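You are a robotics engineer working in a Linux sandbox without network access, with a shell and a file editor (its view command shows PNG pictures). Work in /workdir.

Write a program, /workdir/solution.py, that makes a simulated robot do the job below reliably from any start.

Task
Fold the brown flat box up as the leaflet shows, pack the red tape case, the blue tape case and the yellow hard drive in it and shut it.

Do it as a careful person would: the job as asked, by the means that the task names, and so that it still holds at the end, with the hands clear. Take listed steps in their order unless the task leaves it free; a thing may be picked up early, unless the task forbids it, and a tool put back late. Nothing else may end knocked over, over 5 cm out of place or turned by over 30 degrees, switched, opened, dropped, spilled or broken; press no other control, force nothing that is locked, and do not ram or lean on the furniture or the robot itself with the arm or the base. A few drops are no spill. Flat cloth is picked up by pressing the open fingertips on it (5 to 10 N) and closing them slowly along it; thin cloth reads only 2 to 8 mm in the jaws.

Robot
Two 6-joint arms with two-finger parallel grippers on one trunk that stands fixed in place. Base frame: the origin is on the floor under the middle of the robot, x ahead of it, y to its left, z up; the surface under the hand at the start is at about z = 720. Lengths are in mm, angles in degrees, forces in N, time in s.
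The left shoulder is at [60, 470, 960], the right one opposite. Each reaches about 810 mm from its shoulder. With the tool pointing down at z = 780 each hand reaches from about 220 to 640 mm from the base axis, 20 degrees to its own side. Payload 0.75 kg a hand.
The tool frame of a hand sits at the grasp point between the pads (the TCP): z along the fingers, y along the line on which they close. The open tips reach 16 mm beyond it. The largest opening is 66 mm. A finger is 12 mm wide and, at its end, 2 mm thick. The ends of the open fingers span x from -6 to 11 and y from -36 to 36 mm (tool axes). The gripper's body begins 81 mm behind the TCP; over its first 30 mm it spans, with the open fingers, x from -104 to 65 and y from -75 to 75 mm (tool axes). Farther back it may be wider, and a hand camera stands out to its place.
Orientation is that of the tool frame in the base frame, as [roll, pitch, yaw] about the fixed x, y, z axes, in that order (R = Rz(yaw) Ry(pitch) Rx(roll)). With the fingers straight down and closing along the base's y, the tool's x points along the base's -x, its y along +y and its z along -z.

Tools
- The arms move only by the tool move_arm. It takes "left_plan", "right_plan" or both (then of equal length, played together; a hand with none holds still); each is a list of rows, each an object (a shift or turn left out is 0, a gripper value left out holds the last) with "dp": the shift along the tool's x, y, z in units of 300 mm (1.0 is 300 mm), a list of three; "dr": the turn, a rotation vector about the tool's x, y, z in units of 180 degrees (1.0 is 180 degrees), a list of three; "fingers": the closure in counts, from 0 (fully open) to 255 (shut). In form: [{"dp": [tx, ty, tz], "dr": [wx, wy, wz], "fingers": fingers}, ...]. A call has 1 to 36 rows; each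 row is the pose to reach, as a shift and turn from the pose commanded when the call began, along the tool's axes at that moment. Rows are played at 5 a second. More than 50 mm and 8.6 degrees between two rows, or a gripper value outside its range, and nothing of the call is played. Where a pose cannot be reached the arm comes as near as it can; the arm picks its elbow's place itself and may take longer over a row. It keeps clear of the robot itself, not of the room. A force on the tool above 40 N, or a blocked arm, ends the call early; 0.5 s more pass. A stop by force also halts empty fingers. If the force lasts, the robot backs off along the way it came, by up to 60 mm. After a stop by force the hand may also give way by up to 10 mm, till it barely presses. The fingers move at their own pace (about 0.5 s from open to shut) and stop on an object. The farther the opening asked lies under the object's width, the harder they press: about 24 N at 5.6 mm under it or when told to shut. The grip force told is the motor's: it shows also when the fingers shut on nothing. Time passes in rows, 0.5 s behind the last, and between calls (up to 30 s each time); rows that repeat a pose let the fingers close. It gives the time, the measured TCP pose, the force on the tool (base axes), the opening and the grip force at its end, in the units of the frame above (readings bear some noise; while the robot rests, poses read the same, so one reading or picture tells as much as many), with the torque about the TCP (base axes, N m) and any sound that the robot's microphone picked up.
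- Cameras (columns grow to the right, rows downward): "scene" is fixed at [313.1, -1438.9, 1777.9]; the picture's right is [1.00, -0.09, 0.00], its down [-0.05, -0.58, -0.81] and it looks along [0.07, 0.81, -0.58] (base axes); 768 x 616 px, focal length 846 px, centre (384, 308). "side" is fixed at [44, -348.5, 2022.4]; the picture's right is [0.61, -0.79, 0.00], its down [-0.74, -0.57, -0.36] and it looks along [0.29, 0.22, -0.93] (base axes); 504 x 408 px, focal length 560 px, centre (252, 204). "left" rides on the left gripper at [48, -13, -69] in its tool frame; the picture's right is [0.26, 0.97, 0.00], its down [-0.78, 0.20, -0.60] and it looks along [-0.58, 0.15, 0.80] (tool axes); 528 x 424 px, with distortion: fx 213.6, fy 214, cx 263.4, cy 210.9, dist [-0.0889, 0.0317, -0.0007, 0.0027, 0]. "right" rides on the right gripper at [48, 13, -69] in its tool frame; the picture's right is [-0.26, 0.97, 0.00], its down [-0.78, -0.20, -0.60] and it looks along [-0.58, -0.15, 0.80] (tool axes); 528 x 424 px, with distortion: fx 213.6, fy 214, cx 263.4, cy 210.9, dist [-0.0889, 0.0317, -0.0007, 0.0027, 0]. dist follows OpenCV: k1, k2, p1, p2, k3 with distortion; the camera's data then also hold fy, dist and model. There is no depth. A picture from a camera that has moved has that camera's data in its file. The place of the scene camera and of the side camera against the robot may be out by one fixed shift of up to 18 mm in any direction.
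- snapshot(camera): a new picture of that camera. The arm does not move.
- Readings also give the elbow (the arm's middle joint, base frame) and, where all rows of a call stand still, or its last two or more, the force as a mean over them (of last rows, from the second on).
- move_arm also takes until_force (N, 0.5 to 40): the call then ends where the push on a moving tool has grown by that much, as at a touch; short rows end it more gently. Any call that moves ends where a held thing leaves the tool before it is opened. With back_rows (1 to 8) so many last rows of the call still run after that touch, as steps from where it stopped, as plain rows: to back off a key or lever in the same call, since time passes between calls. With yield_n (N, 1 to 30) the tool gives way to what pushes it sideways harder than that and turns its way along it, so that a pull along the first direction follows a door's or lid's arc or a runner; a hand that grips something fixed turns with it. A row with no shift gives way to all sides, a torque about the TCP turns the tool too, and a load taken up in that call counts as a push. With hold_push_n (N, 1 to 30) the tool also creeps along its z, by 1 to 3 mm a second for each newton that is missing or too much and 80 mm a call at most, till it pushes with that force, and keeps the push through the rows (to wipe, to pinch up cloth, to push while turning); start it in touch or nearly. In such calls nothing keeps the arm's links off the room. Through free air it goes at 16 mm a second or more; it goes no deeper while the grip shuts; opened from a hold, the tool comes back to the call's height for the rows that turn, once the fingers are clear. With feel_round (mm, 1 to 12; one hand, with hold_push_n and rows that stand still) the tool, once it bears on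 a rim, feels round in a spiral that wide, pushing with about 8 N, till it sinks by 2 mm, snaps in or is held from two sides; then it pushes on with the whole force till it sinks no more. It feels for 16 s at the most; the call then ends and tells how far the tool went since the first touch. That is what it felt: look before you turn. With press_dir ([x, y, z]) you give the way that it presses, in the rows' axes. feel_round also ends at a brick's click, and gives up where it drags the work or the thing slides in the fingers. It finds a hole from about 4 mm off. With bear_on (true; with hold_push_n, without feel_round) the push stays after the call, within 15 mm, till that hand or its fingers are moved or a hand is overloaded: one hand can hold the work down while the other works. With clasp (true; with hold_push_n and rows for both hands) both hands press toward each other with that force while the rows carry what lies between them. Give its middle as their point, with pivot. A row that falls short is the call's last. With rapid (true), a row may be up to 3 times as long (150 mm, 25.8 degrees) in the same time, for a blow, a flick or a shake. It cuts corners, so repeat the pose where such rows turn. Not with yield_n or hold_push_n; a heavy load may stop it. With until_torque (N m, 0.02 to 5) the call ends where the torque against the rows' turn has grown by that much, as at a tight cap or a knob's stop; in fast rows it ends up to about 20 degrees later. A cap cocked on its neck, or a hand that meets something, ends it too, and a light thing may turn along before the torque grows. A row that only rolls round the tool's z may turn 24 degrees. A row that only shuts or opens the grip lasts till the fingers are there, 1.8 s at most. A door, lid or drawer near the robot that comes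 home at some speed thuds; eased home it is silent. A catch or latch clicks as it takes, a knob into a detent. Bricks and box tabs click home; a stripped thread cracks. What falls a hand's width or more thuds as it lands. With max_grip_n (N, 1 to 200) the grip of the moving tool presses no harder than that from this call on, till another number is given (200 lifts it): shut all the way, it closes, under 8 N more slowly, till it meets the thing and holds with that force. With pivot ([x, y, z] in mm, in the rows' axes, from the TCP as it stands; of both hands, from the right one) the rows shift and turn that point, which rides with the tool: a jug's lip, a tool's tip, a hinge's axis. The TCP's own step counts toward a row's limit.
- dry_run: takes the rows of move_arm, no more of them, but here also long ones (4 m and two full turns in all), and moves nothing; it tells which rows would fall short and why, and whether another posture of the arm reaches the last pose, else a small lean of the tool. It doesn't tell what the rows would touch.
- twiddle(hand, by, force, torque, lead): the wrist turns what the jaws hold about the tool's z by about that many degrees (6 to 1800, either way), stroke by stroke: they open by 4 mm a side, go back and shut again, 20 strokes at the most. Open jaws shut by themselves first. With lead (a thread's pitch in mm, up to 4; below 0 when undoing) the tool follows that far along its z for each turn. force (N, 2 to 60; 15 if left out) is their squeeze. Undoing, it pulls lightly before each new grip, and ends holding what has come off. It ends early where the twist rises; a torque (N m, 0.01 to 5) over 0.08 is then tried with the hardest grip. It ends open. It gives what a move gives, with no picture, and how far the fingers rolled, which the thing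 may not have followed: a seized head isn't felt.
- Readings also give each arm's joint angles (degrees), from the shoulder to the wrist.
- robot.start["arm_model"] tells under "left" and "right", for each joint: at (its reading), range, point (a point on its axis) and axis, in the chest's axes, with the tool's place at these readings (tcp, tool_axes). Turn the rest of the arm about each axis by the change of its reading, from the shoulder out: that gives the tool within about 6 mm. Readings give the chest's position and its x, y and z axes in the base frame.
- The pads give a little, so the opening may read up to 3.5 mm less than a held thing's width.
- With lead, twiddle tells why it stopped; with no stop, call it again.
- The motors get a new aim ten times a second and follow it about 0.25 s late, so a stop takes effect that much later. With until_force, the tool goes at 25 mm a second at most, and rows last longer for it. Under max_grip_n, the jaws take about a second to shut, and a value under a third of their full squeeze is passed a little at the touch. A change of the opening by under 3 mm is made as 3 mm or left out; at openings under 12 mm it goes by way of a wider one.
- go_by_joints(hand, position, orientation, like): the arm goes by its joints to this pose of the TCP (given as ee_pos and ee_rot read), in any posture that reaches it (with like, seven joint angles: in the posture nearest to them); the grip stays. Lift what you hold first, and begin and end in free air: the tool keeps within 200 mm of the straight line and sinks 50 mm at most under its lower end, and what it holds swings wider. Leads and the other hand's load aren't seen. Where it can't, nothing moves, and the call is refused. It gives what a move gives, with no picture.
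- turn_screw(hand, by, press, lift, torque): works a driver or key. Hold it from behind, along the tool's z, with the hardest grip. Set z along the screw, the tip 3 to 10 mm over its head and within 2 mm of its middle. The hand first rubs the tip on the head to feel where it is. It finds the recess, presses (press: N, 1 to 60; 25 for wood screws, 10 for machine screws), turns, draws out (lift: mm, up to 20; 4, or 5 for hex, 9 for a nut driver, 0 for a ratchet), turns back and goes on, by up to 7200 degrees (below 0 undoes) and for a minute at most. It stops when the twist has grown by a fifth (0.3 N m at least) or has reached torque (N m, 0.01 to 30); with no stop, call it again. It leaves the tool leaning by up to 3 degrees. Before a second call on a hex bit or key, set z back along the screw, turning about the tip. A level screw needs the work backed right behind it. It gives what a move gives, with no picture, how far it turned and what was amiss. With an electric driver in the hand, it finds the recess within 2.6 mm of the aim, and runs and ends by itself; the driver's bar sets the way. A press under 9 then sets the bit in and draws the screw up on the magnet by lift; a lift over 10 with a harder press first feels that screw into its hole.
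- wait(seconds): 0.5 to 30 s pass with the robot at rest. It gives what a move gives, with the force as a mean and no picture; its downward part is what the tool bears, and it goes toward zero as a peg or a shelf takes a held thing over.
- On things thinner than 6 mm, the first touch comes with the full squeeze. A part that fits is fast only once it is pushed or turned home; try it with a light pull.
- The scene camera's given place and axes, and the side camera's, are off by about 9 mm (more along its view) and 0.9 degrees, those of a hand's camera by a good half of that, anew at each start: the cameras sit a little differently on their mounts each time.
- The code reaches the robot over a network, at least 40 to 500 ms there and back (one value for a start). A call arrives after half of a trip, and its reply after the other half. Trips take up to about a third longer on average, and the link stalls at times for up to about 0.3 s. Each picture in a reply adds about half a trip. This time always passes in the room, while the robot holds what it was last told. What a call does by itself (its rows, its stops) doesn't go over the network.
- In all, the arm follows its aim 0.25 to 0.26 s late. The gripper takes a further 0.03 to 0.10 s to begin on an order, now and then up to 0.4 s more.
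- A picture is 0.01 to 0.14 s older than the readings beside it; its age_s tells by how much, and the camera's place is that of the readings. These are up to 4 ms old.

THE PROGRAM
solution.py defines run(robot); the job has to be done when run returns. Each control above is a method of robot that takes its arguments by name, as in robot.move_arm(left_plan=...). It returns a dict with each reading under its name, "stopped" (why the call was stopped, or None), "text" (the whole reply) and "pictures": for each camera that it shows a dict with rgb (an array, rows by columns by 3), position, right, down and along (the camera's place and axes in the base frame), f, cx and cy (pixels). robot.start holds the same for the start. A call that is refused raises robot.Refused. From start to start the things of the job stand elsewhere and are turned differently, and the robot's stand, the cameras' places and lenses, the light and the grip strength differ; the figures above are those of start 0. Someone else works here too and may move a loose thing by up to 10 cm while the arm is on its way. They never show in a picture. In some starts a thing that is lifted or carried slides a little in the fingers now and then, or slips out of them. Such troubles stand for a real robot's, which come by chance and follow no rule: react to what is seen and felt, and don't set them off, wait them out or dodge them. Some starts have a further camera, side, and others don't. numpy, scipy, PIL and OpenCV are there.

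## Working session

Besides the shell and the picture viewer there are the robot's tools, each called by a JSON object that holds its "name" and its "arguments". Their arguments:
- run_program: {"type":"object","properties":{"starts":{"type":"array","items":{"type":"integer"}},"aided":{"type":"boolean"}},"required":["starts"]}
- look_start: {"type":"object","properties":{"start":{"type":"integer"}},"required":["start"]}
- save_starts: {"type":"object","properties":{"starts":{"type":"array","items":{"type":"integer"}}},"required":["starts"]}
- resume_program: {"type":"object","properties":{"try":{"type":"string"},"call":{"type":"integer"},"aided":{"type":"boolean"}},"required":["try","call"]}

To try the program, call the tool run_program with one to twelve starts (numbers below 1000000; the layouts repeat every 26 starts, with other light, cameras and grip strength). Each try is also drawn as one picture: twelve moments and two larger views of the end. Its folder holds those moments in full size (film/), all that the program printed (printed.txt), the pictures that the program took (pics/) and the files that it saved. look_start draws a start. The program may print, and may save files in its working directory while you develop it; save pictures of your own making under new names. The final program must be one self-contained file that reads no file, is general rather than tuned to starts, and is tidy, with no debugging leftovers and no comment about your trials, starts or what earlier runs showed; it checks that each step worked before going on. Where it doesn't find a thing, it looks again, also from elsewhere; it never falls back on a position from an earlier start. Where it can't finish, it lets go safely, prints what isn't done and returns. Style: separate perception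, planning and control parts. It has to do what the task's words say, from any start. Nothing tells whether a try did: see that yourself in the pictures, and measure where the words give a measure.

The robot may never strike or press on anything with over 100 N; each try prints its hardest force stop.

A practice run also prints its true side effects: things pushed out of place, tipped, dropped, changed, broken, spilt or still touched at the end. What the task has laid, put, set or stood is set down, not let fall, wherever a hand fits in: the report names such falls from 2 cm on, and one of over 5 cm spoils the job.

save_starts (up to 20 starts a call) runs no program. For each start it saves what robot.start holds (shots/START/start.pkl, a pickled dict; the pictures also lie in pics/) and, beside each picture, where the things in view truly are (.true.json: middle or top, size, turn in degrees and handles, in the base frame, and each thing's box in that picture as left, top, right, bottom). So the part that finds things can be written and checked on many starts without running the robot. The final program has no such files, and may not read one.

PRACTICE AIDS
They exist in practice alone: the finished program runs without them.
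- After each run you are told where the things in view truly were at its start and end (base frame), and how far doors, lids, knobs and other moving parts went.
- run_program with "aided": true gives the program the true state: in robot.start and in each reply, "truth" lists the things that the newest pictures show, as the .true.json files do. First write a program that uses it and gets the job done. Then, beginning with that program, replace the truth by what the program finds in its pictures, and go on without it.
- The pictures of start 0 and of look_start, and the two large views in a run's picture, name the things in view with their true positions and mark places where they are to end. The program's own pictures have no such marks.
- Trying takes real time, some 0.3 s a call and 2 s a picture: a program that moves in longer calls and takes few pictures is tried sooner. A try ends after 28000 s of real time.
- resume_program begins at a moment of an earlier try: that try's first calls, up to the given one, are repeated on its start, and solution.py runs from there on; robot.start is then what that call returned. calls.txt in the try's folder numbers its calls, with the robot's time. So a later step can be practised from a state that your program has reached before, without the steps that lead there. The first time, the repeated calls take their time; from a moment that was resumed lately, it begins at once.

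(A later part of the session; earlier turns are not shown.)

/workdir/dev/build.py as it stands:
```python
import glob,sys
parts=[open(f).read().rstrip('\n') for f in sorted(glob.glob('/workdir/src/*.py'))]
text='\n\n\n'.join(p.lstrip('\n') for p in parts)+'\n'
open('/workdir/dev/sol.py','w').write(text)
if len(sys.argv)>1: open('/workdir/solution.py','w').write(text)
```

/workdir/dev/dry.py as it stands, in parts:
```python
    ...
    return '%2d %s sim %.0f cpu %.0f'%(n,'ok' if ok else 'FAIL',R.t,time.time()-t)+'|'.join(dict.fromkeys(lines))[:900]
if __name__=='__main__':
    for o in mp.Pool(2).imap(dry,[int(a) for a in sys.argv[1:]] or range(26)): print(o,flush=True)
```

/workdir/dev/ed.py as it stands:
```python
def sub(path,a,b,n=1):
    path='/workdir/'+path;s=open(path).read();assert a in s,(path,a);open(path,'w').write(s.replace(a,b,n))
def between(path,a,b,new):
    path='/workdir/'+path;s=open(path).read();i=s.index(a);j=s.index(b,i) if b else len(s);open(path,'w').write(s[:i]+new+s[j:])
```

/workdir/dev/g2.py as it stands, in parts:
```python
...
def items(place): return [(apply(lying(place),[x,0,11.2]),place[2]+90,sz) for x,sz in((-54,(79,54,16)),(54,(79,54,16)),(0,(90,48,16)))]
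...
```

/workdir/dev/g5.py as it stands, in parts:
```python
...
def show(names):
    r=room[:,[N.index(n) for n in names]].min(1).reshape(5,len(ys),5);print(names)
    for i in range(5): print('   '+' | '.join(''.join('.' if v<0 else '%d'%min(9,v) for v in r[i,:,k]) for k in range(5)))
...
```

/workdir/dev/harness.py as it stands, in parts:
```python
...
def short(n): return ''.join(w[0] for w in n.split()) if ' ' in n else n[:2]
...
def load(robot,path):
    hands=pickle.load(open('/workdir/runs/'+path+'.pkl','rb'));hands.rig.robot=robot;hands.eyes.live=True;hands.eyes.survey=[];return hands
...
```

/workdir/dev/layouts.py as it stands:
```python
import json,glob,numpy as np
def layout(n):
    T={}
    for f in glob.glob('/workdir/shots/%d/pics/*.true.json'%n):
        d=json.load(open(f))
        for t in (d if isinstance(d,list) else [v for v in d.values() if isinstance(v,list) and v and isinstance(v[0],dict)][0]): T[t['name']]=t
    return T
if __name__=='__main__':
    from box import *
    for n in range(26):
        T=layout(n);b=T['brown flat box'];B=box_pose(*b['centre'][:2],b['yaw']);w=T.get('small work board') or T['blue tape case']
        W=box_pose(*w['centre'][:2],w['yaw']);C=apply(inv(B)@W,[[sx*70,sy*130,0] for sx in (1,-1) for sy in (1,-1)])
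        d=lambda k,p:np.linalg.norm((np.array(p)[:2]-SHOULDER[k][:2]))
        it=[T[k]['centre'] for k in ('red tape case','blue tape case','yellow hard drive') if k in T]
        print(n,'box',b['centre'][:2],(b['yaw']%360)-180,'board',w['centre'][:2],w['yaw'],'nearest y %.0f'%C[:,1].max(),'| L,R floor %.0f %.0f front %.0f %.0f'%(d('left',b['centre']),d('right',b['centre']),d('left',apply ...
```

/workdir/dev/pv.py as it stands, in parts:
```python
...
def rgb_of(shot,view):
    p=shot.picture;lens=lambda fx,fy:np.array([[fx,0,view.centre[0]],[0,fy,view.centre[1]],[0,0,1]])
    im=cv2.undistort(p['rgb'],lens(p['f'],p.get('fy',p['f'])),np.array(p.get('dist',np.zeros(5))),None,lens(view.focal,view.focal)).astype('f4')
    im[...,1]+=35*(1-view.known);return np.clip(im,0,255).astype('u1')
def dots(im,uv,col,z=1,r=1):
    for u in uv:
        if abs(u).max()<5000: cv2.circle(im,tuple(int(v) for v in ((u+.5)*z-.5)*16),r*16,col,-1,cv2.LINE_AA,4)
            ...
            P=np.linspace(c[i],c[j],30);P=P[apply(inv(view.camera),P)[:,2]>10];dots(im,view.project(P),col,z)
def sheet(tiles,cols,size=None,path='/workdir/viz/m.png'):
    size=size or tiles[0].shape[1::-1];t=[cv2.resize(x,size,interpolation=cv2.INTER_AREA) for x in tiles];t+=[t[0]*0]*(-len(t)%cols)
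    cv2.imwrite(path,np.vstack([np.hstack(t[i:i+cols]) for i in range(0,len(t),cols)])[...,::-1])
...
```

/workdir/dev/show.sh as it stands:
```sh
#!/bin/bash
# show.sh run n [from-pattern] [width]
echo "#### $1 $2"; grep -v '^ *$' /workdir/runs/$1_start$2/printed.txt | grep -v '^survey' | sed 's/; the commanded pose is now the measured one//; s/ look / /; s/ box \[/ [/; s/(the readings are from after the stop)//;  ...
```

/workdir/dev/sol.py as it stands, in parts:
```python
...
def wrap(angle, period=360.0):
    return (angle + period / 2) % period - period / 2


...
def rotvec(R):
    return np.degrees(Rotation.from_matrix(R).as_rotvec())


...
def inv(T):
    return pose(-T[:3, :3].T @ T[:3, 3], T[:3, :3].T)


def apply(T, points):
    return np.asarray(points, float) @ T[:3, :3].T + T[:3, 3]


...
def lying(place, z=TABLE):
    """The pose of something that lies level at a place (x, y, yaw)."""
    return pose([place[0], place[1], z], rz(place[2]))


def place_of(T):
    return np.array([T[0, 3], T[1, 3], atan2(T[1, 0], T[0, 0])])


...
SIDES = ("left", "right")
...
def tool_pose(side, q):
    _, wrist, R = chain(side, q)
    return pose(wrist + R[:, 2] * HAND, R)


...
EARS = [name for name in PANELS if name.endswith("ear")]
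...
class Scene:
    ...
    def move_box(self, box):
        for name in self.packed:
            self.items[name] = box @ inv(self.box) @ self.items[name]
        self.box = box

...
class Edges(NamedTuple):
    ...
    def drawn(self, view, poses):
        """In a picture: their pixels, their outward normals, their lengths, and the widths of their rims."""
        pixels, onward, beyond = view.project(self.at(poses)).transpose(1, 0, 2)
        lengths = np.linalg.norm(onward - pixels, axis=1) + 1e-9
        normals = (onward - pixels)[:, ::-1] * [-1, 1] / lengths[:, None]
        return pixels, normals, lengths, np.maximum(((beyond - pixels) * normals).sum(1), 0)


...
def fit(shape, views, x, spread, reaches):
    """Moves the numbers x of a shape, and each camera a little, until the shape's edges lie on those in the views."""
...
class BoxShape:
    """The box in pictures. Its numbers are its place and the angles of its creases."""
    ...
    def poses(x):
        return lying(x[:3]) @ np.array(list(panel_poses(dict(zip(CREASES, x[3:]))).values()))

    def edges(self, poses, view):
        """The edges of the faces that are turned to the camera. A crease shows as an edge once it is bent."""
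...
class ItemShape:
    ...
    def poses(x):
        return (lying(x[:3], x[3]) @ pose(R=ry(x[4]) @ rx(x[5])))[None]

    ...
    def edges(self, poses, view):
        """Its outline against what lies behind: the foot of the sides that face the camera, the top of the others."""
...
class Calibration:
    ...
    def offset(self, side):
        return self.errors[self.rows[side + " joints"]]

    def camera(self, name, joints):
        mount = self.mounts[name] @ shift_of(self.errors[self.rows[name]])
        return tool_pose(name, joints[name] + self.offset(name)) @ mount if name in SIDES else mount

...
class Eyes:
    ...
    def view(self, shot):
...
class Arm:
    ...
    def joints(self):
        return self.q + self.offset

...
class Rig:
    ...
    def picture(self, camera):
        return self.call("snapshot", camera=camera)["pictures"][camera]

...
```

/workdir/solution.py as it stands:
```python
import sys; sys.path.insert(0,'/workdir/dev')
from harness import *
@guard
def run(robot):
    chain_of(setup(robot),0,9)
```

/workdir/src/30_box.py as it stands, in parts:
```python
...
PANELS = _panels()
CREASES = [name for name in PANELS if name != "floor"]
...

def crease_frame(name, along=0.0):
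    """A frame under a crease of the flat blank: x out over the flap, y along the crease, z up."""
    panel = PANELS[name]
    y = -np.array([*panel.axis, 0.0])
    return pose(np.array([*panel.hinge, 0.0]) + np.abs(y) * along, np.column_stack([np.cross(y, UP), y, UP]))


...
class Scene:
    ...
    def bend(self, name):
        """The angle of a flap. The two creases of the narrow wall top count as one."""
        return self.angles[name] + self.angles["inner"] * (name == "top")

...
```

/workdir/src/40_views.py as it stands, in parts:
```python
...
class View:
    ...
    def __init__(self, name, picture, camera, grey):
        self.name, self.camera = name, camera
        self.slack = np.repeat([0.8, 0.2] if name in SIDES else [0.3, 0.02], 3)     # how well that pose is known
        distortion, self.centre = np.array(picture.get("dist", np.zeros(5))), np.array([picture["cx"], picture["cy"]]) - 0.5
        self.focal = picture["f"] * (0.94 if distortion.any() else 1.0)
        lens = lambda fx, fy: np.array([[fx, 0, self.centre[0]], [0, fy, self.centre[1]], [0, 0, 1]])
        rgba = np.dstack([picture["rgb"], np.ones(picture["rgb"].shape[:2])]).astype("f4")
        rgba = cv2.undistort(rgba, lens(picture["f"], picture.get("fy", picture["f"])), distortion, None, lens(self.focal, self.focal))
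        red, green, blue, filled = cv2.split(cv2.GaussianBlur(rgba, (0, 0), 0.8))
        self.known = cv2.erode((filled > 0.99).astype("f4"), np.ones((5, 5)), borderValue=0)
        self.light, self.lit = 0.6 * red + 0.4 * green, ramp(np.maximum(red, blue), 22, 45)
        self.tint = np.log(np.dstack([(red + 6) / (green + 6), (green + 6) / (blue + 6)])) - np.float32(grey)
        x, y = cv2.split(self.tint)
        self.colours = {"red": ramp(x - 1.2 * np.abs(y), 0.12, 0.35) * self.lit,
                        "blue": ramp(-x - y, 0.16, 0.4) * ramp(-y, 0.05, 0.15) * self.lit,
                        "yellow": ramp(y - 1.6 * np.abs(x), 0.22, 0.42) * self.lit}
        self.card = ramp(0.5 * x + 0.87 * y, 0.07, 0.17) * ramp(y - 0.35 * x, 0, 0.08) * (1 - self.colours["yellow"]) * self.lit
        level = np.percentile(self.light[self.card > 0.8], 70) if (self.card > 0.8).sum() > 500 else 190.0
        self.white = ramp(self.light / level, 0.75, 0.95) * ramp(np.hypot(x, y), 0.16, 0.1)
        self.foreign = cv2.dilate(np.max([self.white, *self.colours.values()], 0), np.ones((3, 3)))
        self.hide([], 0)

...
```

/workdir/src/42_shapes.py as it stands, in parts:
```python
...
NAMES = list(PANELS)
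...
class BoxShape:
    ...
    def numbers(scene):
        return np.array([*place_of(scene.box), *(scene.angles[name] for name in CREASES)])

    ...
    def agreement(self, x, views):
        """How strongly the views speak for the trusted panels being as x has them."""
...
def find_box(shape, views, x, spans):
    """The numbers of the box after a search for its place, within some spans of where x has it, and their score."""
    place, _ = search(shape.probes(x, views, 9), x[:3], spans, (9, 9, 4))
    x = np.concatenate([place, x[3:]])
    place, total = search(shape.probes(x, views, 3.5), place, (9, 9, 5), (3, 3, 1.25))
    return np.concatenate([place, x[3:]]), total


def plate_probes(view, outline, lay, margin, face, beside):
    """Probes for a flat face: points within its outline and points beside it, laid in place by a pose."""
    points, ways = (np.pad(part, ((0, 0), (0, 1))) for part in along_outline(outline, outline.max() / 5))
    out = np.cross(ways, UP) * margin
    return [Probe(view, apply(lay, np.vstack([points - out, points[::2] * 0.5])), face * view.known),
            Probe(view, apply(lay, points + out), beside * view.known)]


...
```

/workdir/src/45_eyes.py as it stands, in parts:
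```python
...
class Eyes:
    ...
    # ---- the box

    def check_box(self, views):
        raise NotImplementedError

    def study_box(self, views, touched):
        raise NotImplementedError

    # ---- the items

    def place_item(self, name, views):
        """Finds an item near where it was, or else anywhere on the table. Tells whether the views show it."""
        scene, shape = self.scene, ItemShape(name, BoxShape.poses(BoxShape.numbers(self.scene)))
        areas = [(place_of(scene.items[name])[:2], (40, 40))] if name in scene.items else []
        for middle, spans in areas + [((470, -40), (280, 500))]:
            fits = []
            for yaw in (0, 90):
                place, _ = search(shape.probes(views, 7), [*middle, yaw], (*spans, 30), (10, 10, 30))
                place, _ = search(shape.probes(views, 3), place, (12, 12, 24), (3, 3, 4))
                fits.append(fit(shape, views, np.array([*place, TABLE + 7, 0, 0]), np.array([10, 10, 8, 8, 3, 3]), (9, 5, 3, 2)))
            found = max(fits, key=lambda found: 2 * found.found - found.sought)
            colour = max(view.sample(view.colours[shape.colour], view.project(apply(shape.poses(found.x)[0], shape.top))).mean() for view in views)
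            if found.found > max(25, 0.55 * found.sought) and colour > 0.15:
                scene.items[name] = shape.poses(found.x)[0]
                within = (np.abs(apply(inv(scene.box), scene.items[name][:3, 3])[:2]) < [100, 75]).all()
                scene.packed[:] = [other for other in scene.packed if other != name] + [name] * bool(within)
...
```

```bash
cd /workdir
cd dev; export OMP_NUM_THREADS=1 OPENBLAS_NUM_THREADS=1; cat > data.py <<'E'
from pv import *
import glob,multiprocessing as mp,os
def records(run):
    H=pickle.load(open(f'/workdir/runs/{run}/s0.pkl','rb'));E=H.eyes;E.survey=[];R=[]
    for f in sorted(glob.glob(f'/workdir/runs/{run}/*_shots.pkl')): R+=pickle.load(open(f,'rb'))
    R.sort(key=lambda r:r['call']);return E,R
def shots_of(r,drop=()): return [s._replace(picture={**s.picture,'rgb':cv2.imdecode(s.picture['rgb'],1)}) for s in r['shots'] if s.name not in drop]
def truth_x(r): return np.array([*place_of(r['box']),*(r['angles'].get(n,0) for n in CREASES)])
def draw(shot,view,x,col=(0,255,255),im=None,z=1,shape=None):
    if im is None: im=cv2.resize(rgb_of(shot,view),None,fx=z,fy=z)
    shape=shape or BoxShape();P=shape.poses(x);dots(im,shape.edges(P,view).drawn(view,P)[0],col,z);return im
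RUNS=['057_start5']+['058_start%d'%n for n in (0,1,9,13,14,22)]
E
cat > t6.py <<'E'
from data import *
def one(run):
    E,R=records(run);out=[]
    for r in R:
        x=truth_x(r)
        for s in shots_of(r):
            if s.name not in SIDES and r['call']%3: continue
            v=E.view(s);v.slack=np.repeat([6,1.2] if s.name in SIDES else [6,.02],3);f=fit(BoxShape(),[v],x,np.r_[[1e-3]*3,[.7]*len(CREASES)],(10,6,3,2))
            if f.found<40: continue
            p=apply(inv(v.camera),apply(tool_pose(s.name,s.joints[s.name]+E.calibration.offset(s.name)),TIP+[0,0,30]) if s.name in SIDES else r['box'][:3,3])
            out.append((r['call'],r['kind'],s.name,apply(f.cameras[0],p)-apply(v.camera,p),rotvec(f.cameras[0][:3,:3]@v.camera[:3,:3].T),s.joints.get(s.name),f.found,f.sought))
    return out
if __name__=='__main__':
  res=mp.Pool(2).map(one,RUNS);pickle.dump(res,open('/tmp/t6.pkl','wb'))
  for run,out in zip(RUNS,res):
    print(run)
    for k in ('left','right','scene','side'):
        o=[a for a in out if a[2]==k]
        if o: D=np.array([a[3] for a in o]);print('  ',k,len(o),'med',np.median(D,0),'sd',D.std(0),'max',np.abs(D-np.median(D,0)).max(0),'rot',np.array([a[4] for a in o]).std(0),'share %.2f'%np.median([a[6]/a[7] for a in o]))
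E
time python3 t6.py
```

```text
057_start5
   left 29 med [-1.1  0.   0.9] sd [2.2 0.9 1.6] max [5.2 1.6 4. ] rot [0.4 0.3 0.4] share 0.81
   right 71 med [-1.7 -0.6 -0.3] sd [1.5 1.4 2.5] max [3.7 4.4 6.8] rot [0.4 0.4 0.4] share 0.74
   scene 21 med [-2.3 -0.5  0.8] sd [0.7 1.3 1.2] max [2.6 3.9 3.8] rot [0. 0. 0.] share 0.69
   side 21 med [-1.5 -0.5 -1. ] sd [0.8 0.7 2.7] max [1.4 1.6 6.5] rot [0. 0. 0.] share 0.59
058_start0
   left 32 med [ 1.3 -0.2  0.9] sd [1.7 1.2 1.8] max [4.6 3.5 5.6] rot [0.3 0.5 0.3] share 0.82
   right 88 med [ 1.1  0.1 -0.3] sd [1.4 1.5 2.4] max [5.2 6.7 5.9] rot [0.4 0.4 0.3] share 0.79
   scene 41 med [1.4 0.7 0.5] sd [0.7 1.2 1. ] max [2.1 3.3 2.9] rot [0. 0. 0.] share 0.67
   side 41 med [ 1.5  0.5 -0.3] sd [1.1 0.9 1.6] max [3.  3.1 3.6] rot [0. 0. 0.] share 0.63
058_start1
   left 13 med [-0.5  3.  -0.8] sd [0.5 1.1 1.5] max [1.1 2.7 3.3] rot [0.3 0.3 0.1] share 0.90
   right 23 med [-0.3  3.1 -0.4] sd [1.  1.3 1.4] max [2.6 2.8 4.5] rot [0.2 0.4 0.2] share 0.86
   scene 10 med [ 1.   1.5 -1. ] sd [0.4 0.4 0.8] max [0.9 1.  1.3] rot [0. 0. 0.] share 0.81
   side 10 med [ 0.7  2.3 -1.1] sd [0.8 0.2 1.1] max [2.3 0.4 2.8] rot [0. 0. 0.] share 0.74
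058_start9
   left 34 med [ 4.8 -1.3 -0.5] sd [2.1 1.9 2.2] max [7.1 9.6 9.9] rot [0.3 0.3 0.2] share 0.86
   right 69 med [ 5.7 -1.2 -0.4] sd [1.8 1.8 1.7] max [4.9 9.7 6.7] rot [0.3 0.4 0.4] share 0.79
   scene 43 med [ 5.5 -0.7 -0.6] sd [1.4 1.5 2. ] max [3.8 3.9 5. ] rot [0. 0. 0.] share 0.80
   side 25 med [ 5.6 -1.3  1. ] sd [0.6 1.1 1. ] max [1.3 3.  2.6] rot [0. 0. 0.] share 0.78
058_start13
   left 3 med [ 0.7 -1.3 -2.2] sd [0.6 1.1 0.6] max [1.1 1.8 0.8] rot [0.1 0.2 0.1] share 0.90
   right 23 med [ 2.2 -2.4 -0.4] sd [0.9 1.  1.7] max [2.9 3.8 5.1] rot [0.2 0.5 0.3] share 0.85
   scene 8 med [ 0.9 -2.8  1.5] sd [0.9 0.8 1.2] max [2.4 2.3 3.2] rot [0. 0. 0.] share 0.84
   side 8 med [ 2.4 -3.5  2.5] sd [0.6 0.2 2.1] max [1.4 0.3 2.8] rot [0. 0. 0.] share 0.58
058_start14
   right 18 med [3.5 1.  0.1] sd [1.1 1.  1.1] max [2.5 2.6 3.7] rot [0.2 0.5 0.2] share 0.79
   scene 4 med [3.5 1.1 0.5] sd [0.1 0.2 0.2] max [0.1 0.4 0.4] rot [0. 0. 0.] share 0.81
   side 4 med [3.7 0.7 0.3] sd [0.1 0.  0.7] max [0.1 0.1 1.5] rot [0. 0. 0.] share 0.64
058_start22
   left 33 med [ 4.7 -0.4 -0.1] sd [1.6 0.8 1.4] max [4.4 2.6 4.7] rot [0.4 0.3 0.2] share 0.86
   right 77 med [ 4.6  0.1 -0.3] sd [1.2 1.7 2.2] max [4.8 9.  6.6] rot [0.3 0.4 0.2] share 0.80
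   scene 26 med [ 4.8 -0.1  0.3] sd [0.4 1.6 1.1] max [1.2 4.9 3.4] rot [0. 0. 0.] share 0.76
   side 30 med [ 4.5 -0.5 -0.2] sd [0.7 0.6 1.9] max [1.5 1.3 5.4] rot [0. 0. 0.] share 0.66
real	0m37.306s
user	1m8.436s
sys	0m0.825s
```

```bash
cd /workdir/dev; export OMP_NUM_THREADS=1 OPENBLAS_NUM_THREADS=1; cat > t7.py <<'E'
from data import *
res=pickle.load(open('/tmp/t6.pkl','rb'));rows=[]
for run,out in zip(RUNS,res):
    for k in SIDES:
        o=[a for a in out if a[2]==k]
        if not o: continue
        med=np.median([a[3] for a in o],0)*[1,1,0]
        for a in o:
            q=a[5];T=tool_pose(k,q);rows.append((run,a[0],a[1],k,a[3]-med,q,np.linalg.norm((T[:3,3]-SHOULDER[k])[:2]),T[2,3]-720,a[6],a[7]))
for kind in ('check','study','item'):
    o=[r for r in rows if r[2]==kind];D=np.array([r[4] for r in o]);print(kind,len(o),D.mean(0),D.std(0),'corr z with reach %.2f height %.2f'%(np.corrcoef(D[:,2],[r[6] for r in o])[0,1],np.corrcoef(D[:,2],[r[7] for r in o])[0,1]))
for r in sorted(rows,key=lambda r:-np.linalg.norm(r[4]))[:24]: print(r[0][4:],r[1],r[2],r[3][0],r[4],r[5].round(),'%.0f %.0f'%r[6:8],r[8],r[9])
E
python3 t7.py
```

```text
check 267 [0. 0. 0.] [1.4 1.5 2.1] corr z with reach -0.18 height 0.35
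study 218 [-0.1  0.1  0.2] [1.6 1.4 1.9] corr z with reach -0.15 height 0.15
item 28 [0.6 0.5 1. ] [1.8 1.2 2.1] corr z with reach 0.06 height 0.05
start9 782 study l [-7.1  9.6  4.5] [ 46.  26. 109.  67.  18.   5.] 516 116 66 110
start9 411 check l [-6.7  4.2  9.5] [ 45.  30. 101.  49.  23.   3.] 535 111 127 150
start9 773 check r [-4.2 -9.7  1.4] [  2.  34.  91.  35.  69. -36.] 450 116 82 108
start22 726 check r [-0.1 -9.   1.6] [ -4.  26. 105.  41.  63. -38.] 411 128 109 135
start0 401 check l [-4.6  3.5  6.5] [ 48.  30. 102.  49.  25.  -2.] 527 110 145 162
start22 616 study r [ 1.1 -4.3 -6.7] [ 37.   5. 120.   1.  54. 114.] 336 160 43 97
start0 87 study r [ 5.2 -0.7 -5.9] [ 44.  10. 108.   0.  62. -45.] 378 187 107 204
start5 292 check r [ 3.6  2.8 -6.3] [61. 35. 91. -2. 55. 23.] 460 75 62 88
start5 305 check r [ 3.7  2.9 -6.1] [60. 35. 92. -2. 55. 23.] 458 74 67 91
start9 688 item r [-4.  -1.4  6.3] [ 16. -20. 122.  -1.  77.  12.] 254 282 93 151
start0 458 check r [-3.   4.6 -5.1] [ 30.  28. 114.  56.  47. 146.] 416 86 167 283
start5 318 check r [ 3.2  3.  -5.8] [60. 34. 92. -2. 54. 22.] 457 75 66 151
start9 597 study r [-4.9  3.2 -4.2] [  46.   24.  107.   -2.   47. -156.] 407 93 110 144
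start5 579 check r [1.5 2.1 6.5] [ 16. -20. 122.  -1.  79.  15.] 247 281 170 231
start0 479 study r [-1.3  6.7 -0.9] [ 30.  38. 113.  65.  42. 133.] 415 16 48 55
start22 580 check r [1.5 1.8 6.4] [ 15. -20. 122.   2.  77.  14.] 252 280 186 251
start5 509 study r [ 0.5 -0.8  6.4] [ -10.   16.  106.   20.   67. -122.] 373 160 191 413
start22 409 check l [-3.8  2.6  4.6] [ 44.  30. 101.  50.  34.   4.] 512 111 124 136
start9 123 study r [-1.9  3.3 -5.1] [ 48.  34.  71.   9.  89. 119.] 458 182 149 194
start0 636 study r [-1.5 -2.6  5.5] [ -14.   16.  108.   20.   66. -122.] 370 160 206 423
start5 133 study r [-0.7 -1.1  6.1] [ 31.  24.  90. -21.  57. -26.] 491 183 99 184
start22 600 check r [0.7 2.2 5.7] [ 15. -20. 122.   2.  77.  14.] 253 281 178 238
start9 197 study r [-3.4 -0.1 -5.1] [  42.   21.  113.   -1.   45. -121.] 384 89 43 52
start5 665 item l [3.1 1.4 4.9] [ 51.  36.  82.  32.  32. 132.] 600 150 223 327
```

```bash
cd /workdir/dev; export OMP_NUM_THREADS=1 OPENBLAS_NUM_THREADS=1; cat > /tmp/e1.py <<'E'
from ed import *
sub('src/30_box.py','''def crease_frame(''','''def carried_by(*creases):
    """The panels that move when these creases bend."""
    return [name for name in CREASES if name in creases or PANELS[name].parent in carried_by(*creases)] if False else [
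        name for name in CREASES if any(crease in ancestry(name) for crease in creases)]


def crease_frame(''')
between('src/30_box.py','def carried_by','def crease_frame(','''def carried_by(*creases):
    """The panels that move when these creases bend."""
    names = []
    for name in CREASES:
        if name in creases or PANELS[name].parent in names:
            names.append(name)
    return names


''')
sub('src/42_shapes.py','''def plate_probes(''','''def seen_by(views, found):
    """The views with their cameras where a fit has put them."""
    views = [copy.copy(view) for view in views]
    for view, camera in zip(views, found.cameras):
        view.camera = camera
    return views


def locate_box(views, x, trusted):
    """The fit of the trusted panels to the views, near where x has the box or else farther off. None if there is none."""
    shape, spread = BoxShape(trusted), np.array([20, 20, 5] + [2] * len(CREASES))
    for spans in (None, (27, 27, 8), (135, 135, 40)):
        start = find_box(shape, views, x, spans)[0] if spans else x
        found = fit(shape, views, start, spread, (8, 4, 2))
        if found.found > max(40, 0.6 * found.sought) and (spans or np.abs(found.x - x)[:3].max() < 4):
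            return found
    return None


def scan_crease(views, x, name, panels, angles, doubt):
    """How well the views agree with some panels at each angle of a crease, less a cost for leaving its angle in x."""
    shape, index = BoxShape(panels), 3 + CREASES.index(name)
    return np.array([shape.agreement(np.where(np.arange(len(x)) == index, angle, x), views)
                     - np.log1p(((angle - x[index]) / doubt) ** 2) for angle in angles])


def plate_probes(''')
E
PYTHONPATH=.:$PYTHONPATH python3 /tmp/e1.py; python3 build.py; cat > t8.py <<'E'
"""score curves of touched creases at true pose"""
from data import *
import matplotlib;matplotlib.use('Agg');import matplotlib.pyplot as plt
run=sys.argv[1];E,R=records(run);R=[r for r in R if r['kind']=='study' and r['arg']]
fig,ax=plt.subplots(6,7,figsize=(19,12));ax=iter(ax.ravel());t=time.time()
for r in R:
    views=[E.view(s) for s in shots_of(r)];x=truth_x(r)
    for v in views: v.slack=np.repeat([2,.4] if v.name in SIDES else [1.5,.03],3)
    f=fit(BoxShape(),views,x,np.r_[5,5,1,[.3]*len(CREASES)],(8,4,2));views=seen_by(views,f);x=f.x
    for name in r['arg']:
        A=np.arange(-60 if 'ear' in name else -9,125,3.);a=next(ax,None)
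        if a is None: break
        for v in views: a.plot(A,scan_crease([v],x,name,[name] if 'side' in name else carried_by(name),A,1e3),{'left':'r','right':'m','scene':'b','side':'g'}[v.name])
        a.axvline(r['angles'][name],color='k',lw=.5);a.set_title('%d %s'%(r['call'],name),fontsize=9)
print(time.time()-t);plt.tight_layout();plt.savefig('/workdir/viz/m.png',dpi=80)
E
python3 t8.py 058_start9
```

```text
Traceback (most recent call last):
  File "/workdir/dev/t8.py", line 3, in <module>
    import matplotlib;matplotlib.use('Agg');import matplotlib.pyplot as plt
    ^^^^^^^^^^^^^^^^^
ModuleNotFoundError: No module named 'matplotlib'
```

View /workdir/viz/m.png

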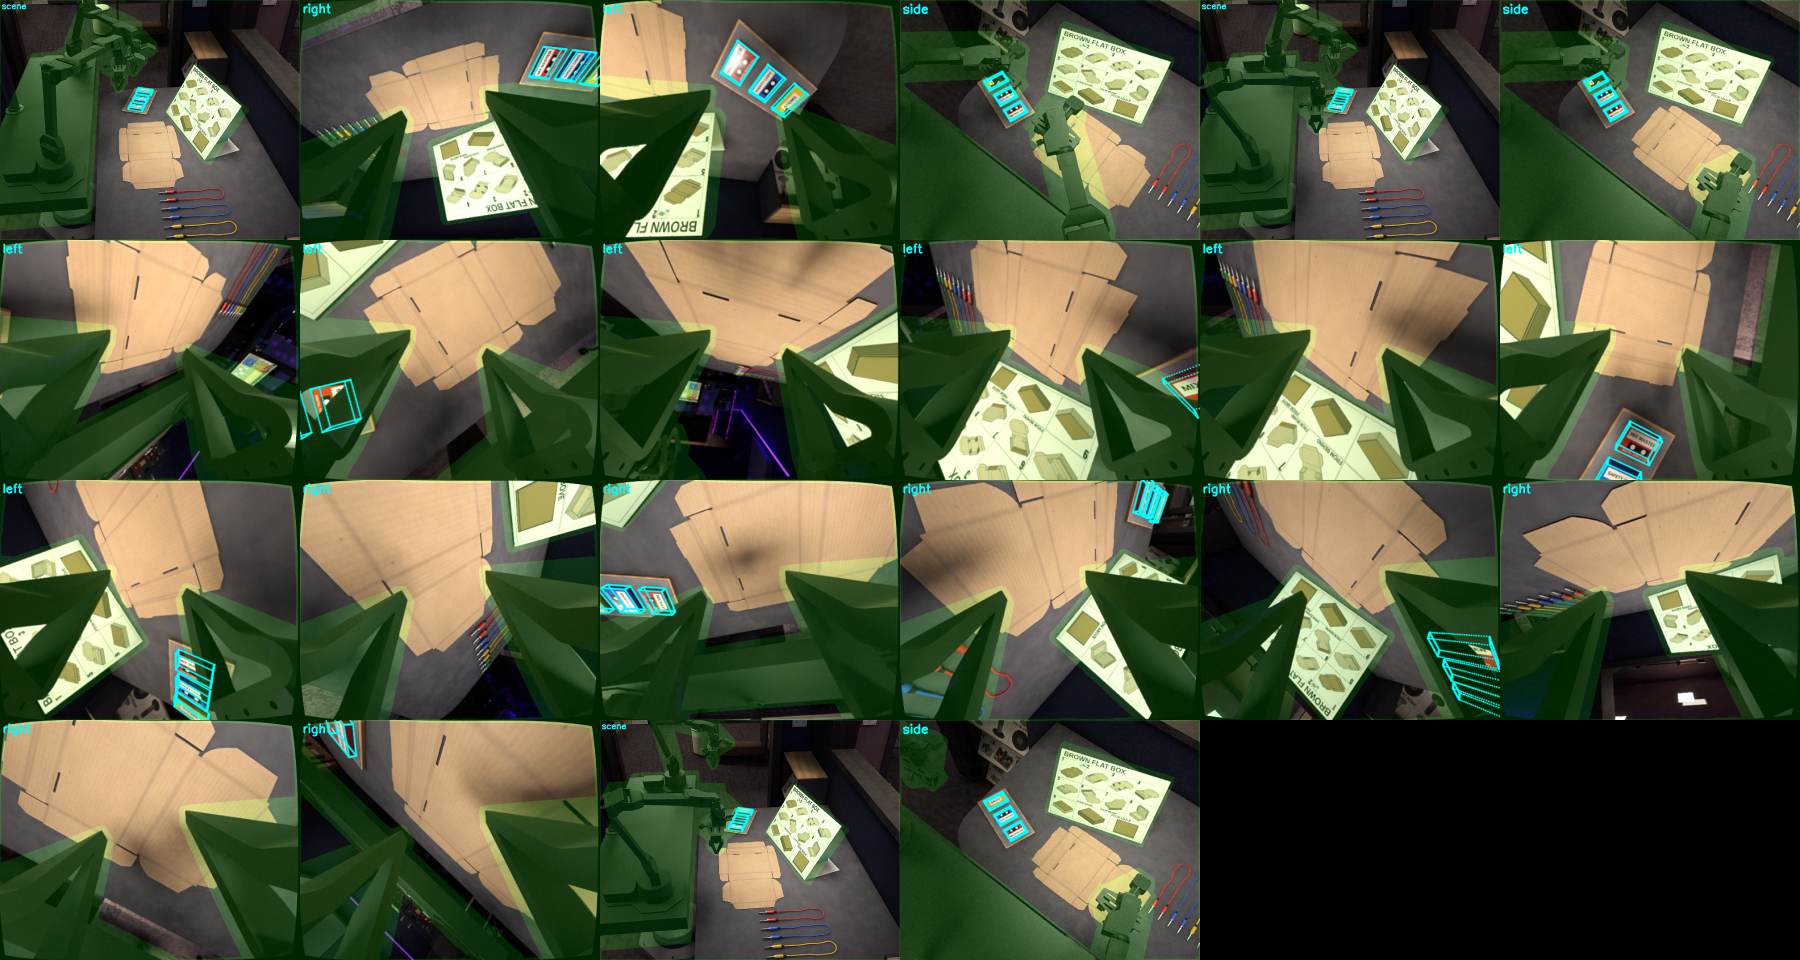

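```bash
cd /workdir/dev; export OMP_NUM_THREADS=1 OPENBLAS_NUM_THREADS=1; cat >> data.py <<'E'
COL={'left':(255,60,60),'right':(255,0,255),'scene':(60,120,255),'side':(0,200,0),'sum':(255,255,255)}
def curve(A,curves,mark,title,size=(220,130),span=None):
    im=np.zeros((size[1],size[0],3),'u1');X=lambda a:(np.asarray(a)-A[0])/(A[-1]-A[0])*(size[0]-8)+4
    cs={k:c-np.median(c) for k,c in curves.items()};hi=max(c.max() for c in cs.values())+1e-6;lo=max(min(c.min() for c in cs.values()),-hi*.6)
    cv2.line(im,(int(X(mark)),0),(int(X(mark)),size[1]),(120,120,0))
    for k,c in cs.items(): cv2.polylines(im,[np.c_[X(A),np.clip(size[1]-4-(c-lo)/(hi-lo)*(size[1]-22),0,size[1]-1)].astype('i4')],False,COL[k],1,cv2.LINE_AA)
    cv2.putText(im,'%s %.0f'%(title,hi),(3,12),0,.4,(255,255,0));im[:,-1]=60;im[-1]=60;return im
E
cat > t8.py <<'E'
"""score curves of touched creases at true pose"""
from data import *
run=sys.argv[1];E,R=records(run);R=[r for r in R if r['kind']=='study' and r['arg']];t=time.time();tiles=[]
for r in R:
    views=[E.view(s) for s in shots_of(r)];x=truth_x(r)
    for v in views: v.slack=np.repeat([2,.4] if v.name in SIDES else [1.5,.03],3)
    f=fit(BoxShape(),views,x,np.r_[5,5,1,[.3]*len(CREASES)],(8,4,2));views=seen_by(views,f);x=f.x
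    for name in r['arg']:
        A=np.arange(-60 if 'ear' in name else -9,125,3.)
        tiles.append(curve(A,{v.name:scan_crease([v],x,name,[name] if 'side' in name else carried_by(name),A,1e3) for v in views},r['angles'][name],'%d %s'%(r['call'],name)))
print(time.time()-t);sheet(tiles[:42],7)
E
python3 t8.py 058_start9
```

```text
8.867281436920166
```

View /workdir/viz/m.png

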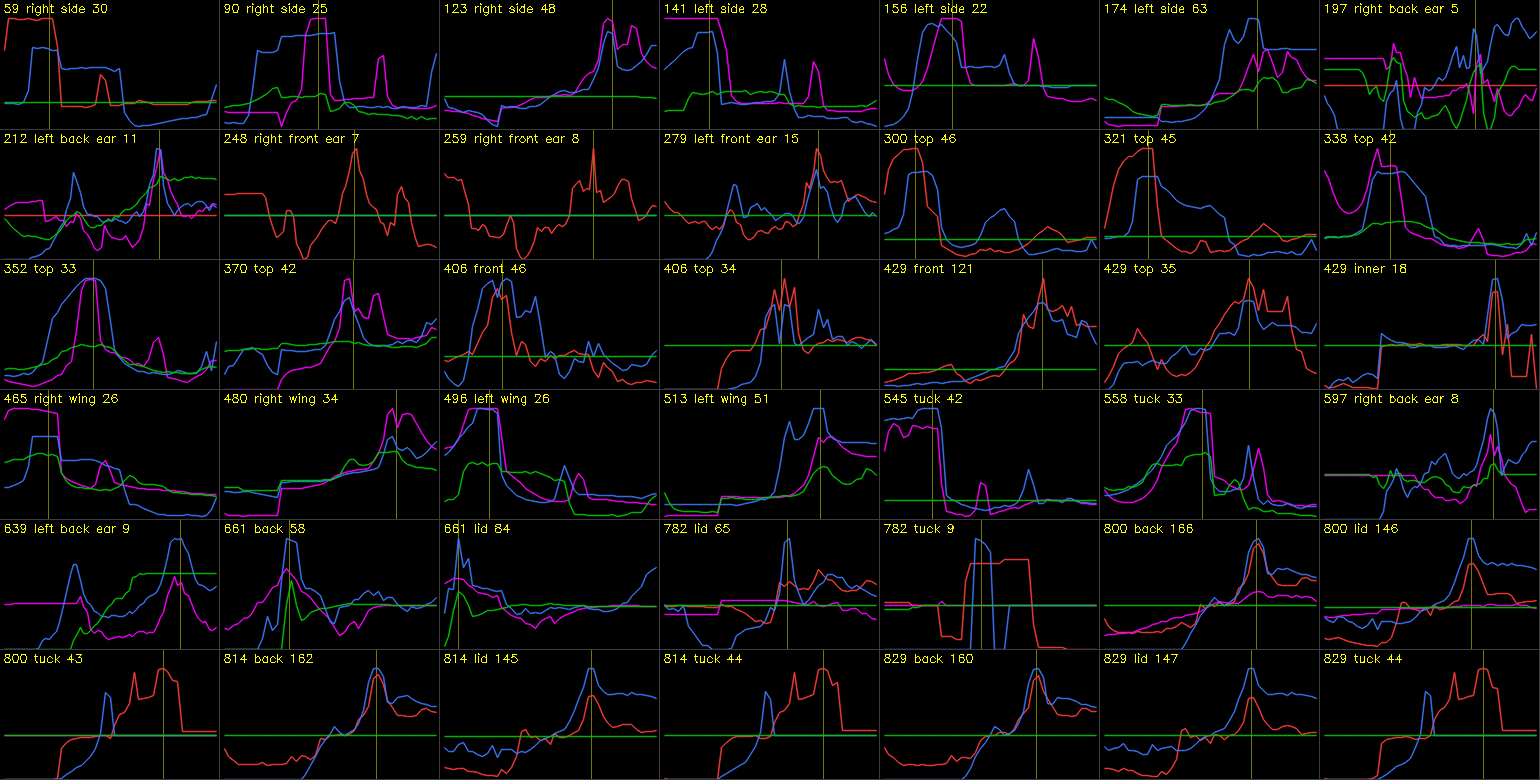

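```bash
cd /workdir/dev; export OMP_NUM_THREADS=1 OPENBLAS_NUM_THREADS=1; cat > /tmp/e1.py <<'E'
from ed import *
sub('src/40_views.py','np.repeat([0.8, 0.2] if name in SIDES else [0.3, 0.02], 3)','np.repeat([1.5, 0.35] if name in SIDES else [1.2, 0.03], 3)')
between('src/42_shapes.py','def scan_crease','def plate_probes(','''def scan_crease(views, x, name, panels, span, doubt):
    """The angle of a crease at which the views agree best with some panels, and its lead over any other peak.

    It lies within a span of the angle in x, and leaving that by more than the doubt has a small cost.
    """
    shape, index = BoxShape(panels), 3 + CREASES.index(name)
    angles = x[index] + np.arange(-(span // 4), span // 4 + 1) * 4.0
    angles = angles[(angles > (-64 if name in EARS else -6)) & (angles < 128)]
    scores = np.array([shape.agreement(np.where(np.arange(len(x)) == index, angle, x), views) for angle in angles])
    scores = np.convolve(np.pad(scores, 1, "edge"), [0.2, 0.6, 0.2], "valid") - np.log1p(((angles - x[index]) / doubt) ** 2)
    best = scores.argmax()
    return angles[best], scores[best] - scores[np.abs(angles - angles[best]) > 18].max(initial=-99)


def read_creases(views, x, touched):
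    """The numbers x with the angles that the views show, and the least lead among the touched creases."""
    x, leads = x.copy(), {}
    moved = [name for name in carried_by(*touched) if name in touched or name in EARS]
    for name in moved + [name for name in CREASES if name not in moved] + moved * (len(moved) > 1):
        first = name in moved and name not in leads
        panels = [name] if first and name.endswith("side") else carried_by(name)
        x[3 + CREASES.index(name)], leads[name] = scan_crease(views, x, name, panels, *((180, 25) if name in moved else (24, 4)))
    return x, min((leads[name] for name in touched), default=99)


''')
between('src/45_eyes.py','    def check_box','    # ---- the items','''    def check_box(self, views):
        """Measures the box's place. Tells whether the views show it folded as it was."""
        found = locate_box(views, BoxShape.numbers(self.scene), NAMES)
        if found:
            self.scene.move_box(lying(found.x[:3]))
        self.found = found
        return bool(found)

    def study_box(self, views, touched):
        """Measures the box's place and its creases. Tells whether the views leave no doubt about those touched."""
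        x = BoxShape.numbers(self.scene)
        found = locate_box(views, x, [name for name in NAMES if name not in carried_by(*touched)]) or locate_box(views, x, NAMES)
        self.found = found
        if not found:
            return False
        x, lead = read_creases(seen_by(views, found), np.concatenate([found.x[:3], x[3:]]), touched)
        found = fit(BoxShape(), views, x, np.array([3, 3, 1] + [6] * len(CREASES)), (4, 2, 2))
        self.scene.move_box(lying(found.x[:3]))
        self.scene.angles.update(zip(CREASES, found.x[3:]))
        self.found, self.lead = found, lead
        return lead > 3

''')
E
PYTHONPATH=.:$PYTHONPATH python3 /tmp/e1.py; python3 build.py; cat > t9.py <<'E'
"""sequential replay of perception"""
from data import *
def replay(a):
    run,drop=a;E,R=records(run);S=E.scene;out=[];bias=place_of(S.box)-place_of(R[0]['box']);bias[2]=wrap(bias[2]);prev=None
    for r in R:
        if prev:
            S.box=r['scene'].box@inv(prev['box'])@S.box
            for n in CREASES:
                if abs(r['scene'].angles[n]-prev['angles'].get(n,0))>1e-6: S.angles[n]=r['scene'].angles[n]
        prev=r
        if r['kind']=='item': continue
        t=time.process_time();views=[E.view(s) for s in shots_of(r,drop)];E.lead=0;before=BoxShape.numbers(S)
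        ok=E.check_box(views) if r['kind']=='check' else E.study_box(views,r['arg']);f=E.found
        err=BoxShape.numbers(S)-truth_x(r);err[:3]=wrap(err[:3]-bias)
        out.append(dict(run=run,call=r['call'],kind=r['kind'],arg=r['arg'] or (),ok=ok,err=err,true=truth_x(r),before=before,lead=E.lead,found=f and (f.found,f.sought),spread=f and f.spread,t=time.process_time()-t,views=''.join(v.name[:2] for v in views)))
        if not ok or np.abs(err[:3]).max()>8 or np.abs(err[3:]).max()>20:
            S.box=lying(place_of(r['box'])+bias);S.angles.update(r['angles'])
    return out
def line(o):
    e=o['err'];an=' '.join('%s%s=%.0f%+.0f'%('*'*(n in o['arg']),short(n),o['true'][3+i],e[3+i]) for i,n in enumerate(CREASES) if n in o['arg'] or abs(e[3+i])>7 and o['kind']=='study')
    return '%s %d %s %s %s %s %s lead %.0f %s'%(o['run'][9:],o['call'],o['kind'][0],'ok' if o['ok'] else 'NO',o['views'],e[:3],o['found'],o['lead'],an)
if __name__=='__main__':
    drop=('side',)*('-' in sys.argv);runs=[a for a in sys.argv[1:] if a!='-'] or RUNS
    res=sum(mp.Pool(2).map(replay,[(r,drop) for r in runs]),[]);pickle.dump(res,open('/tmp/t9.pkl','wb'))
    for kind in ('check','study'):
        O=[o for o in res if o['kind']==kind];G=[o for o in O if o['ok']];print(kind,len(O),'ok',len(G),'cpu %.1f'%np.mean([o['t'] for o in O]),'pose p50/p95',*np.percentile(np.abs([o['err'][:3] for o in G]),[50,95],axis=0))
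    for i,n in enumerate(CREASES):
        e=np.array([o['err'][3+i] for o in res if o['ok'] and n in o['arg']]);print('%s %.1f+-%.1f'%(short(n),np.median(e),e.std()) if len(e) else '',end='; ')
    print()
    for o in [o for o in res if not o['ok'] or np.abs(o['err'][:3]).max()>4.5 or o['kind']=='study' and (np.abs(o['err'][3:]).max()>12 or any(abs(o['err'][3+CREASES.index(n)])>6 for n in o['arg']))][:70]: print(line(o))
E
time python3 t9.py
```

```text
multiprocessing.pool.RemoteTraceback: 
"""
Traceback (most recent call last):
  File "/workdir/dev/t9.py", line 13, in replay
    ok=E.check_box(views) if r['kind']=='check' else E.study_box(views,r['arg']);f=E.found
       ~~~~~~~~~~~^^^^^^^
  File "/workdir/dev/harness.py", line 63, in check_box
    def check_box(s,views): return s.note('check',None)
                                   ~~~~~~^^^^^^^^^^^^^^
  File "/workdir/dev/harness.py", line 58, in note
    shots=[x._replace(picture={**x.picture,'rgb':cv2.imencode('.png',x.picture['rgb'])[1]}) for x in s.last]
                                                                                                     ^^^^^^
AttributeError: 'TruthEyes' object has no attribute 'last'
"""

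The above exception was the direct cause of the following exception:

Traceback (most recent call last):
  File "/workdir/dev/t9.py", line 24, in <module>
    res=sum(mp.Pool(2).map(replay,[(r,drop) for r in runs]),[]);pickle.dump(res,open('/tmp/t9.pkl','wb'))
            ~~~~~~~~~~~~~~^^^^^^^^^^^^^^^^^^^^^^^^^^^^^^^^^
AttributeError: 'TruthEyes' object has no attribute 'last'

real	0m1.246s
user	0m1.007s
sys	0m0.665s
```

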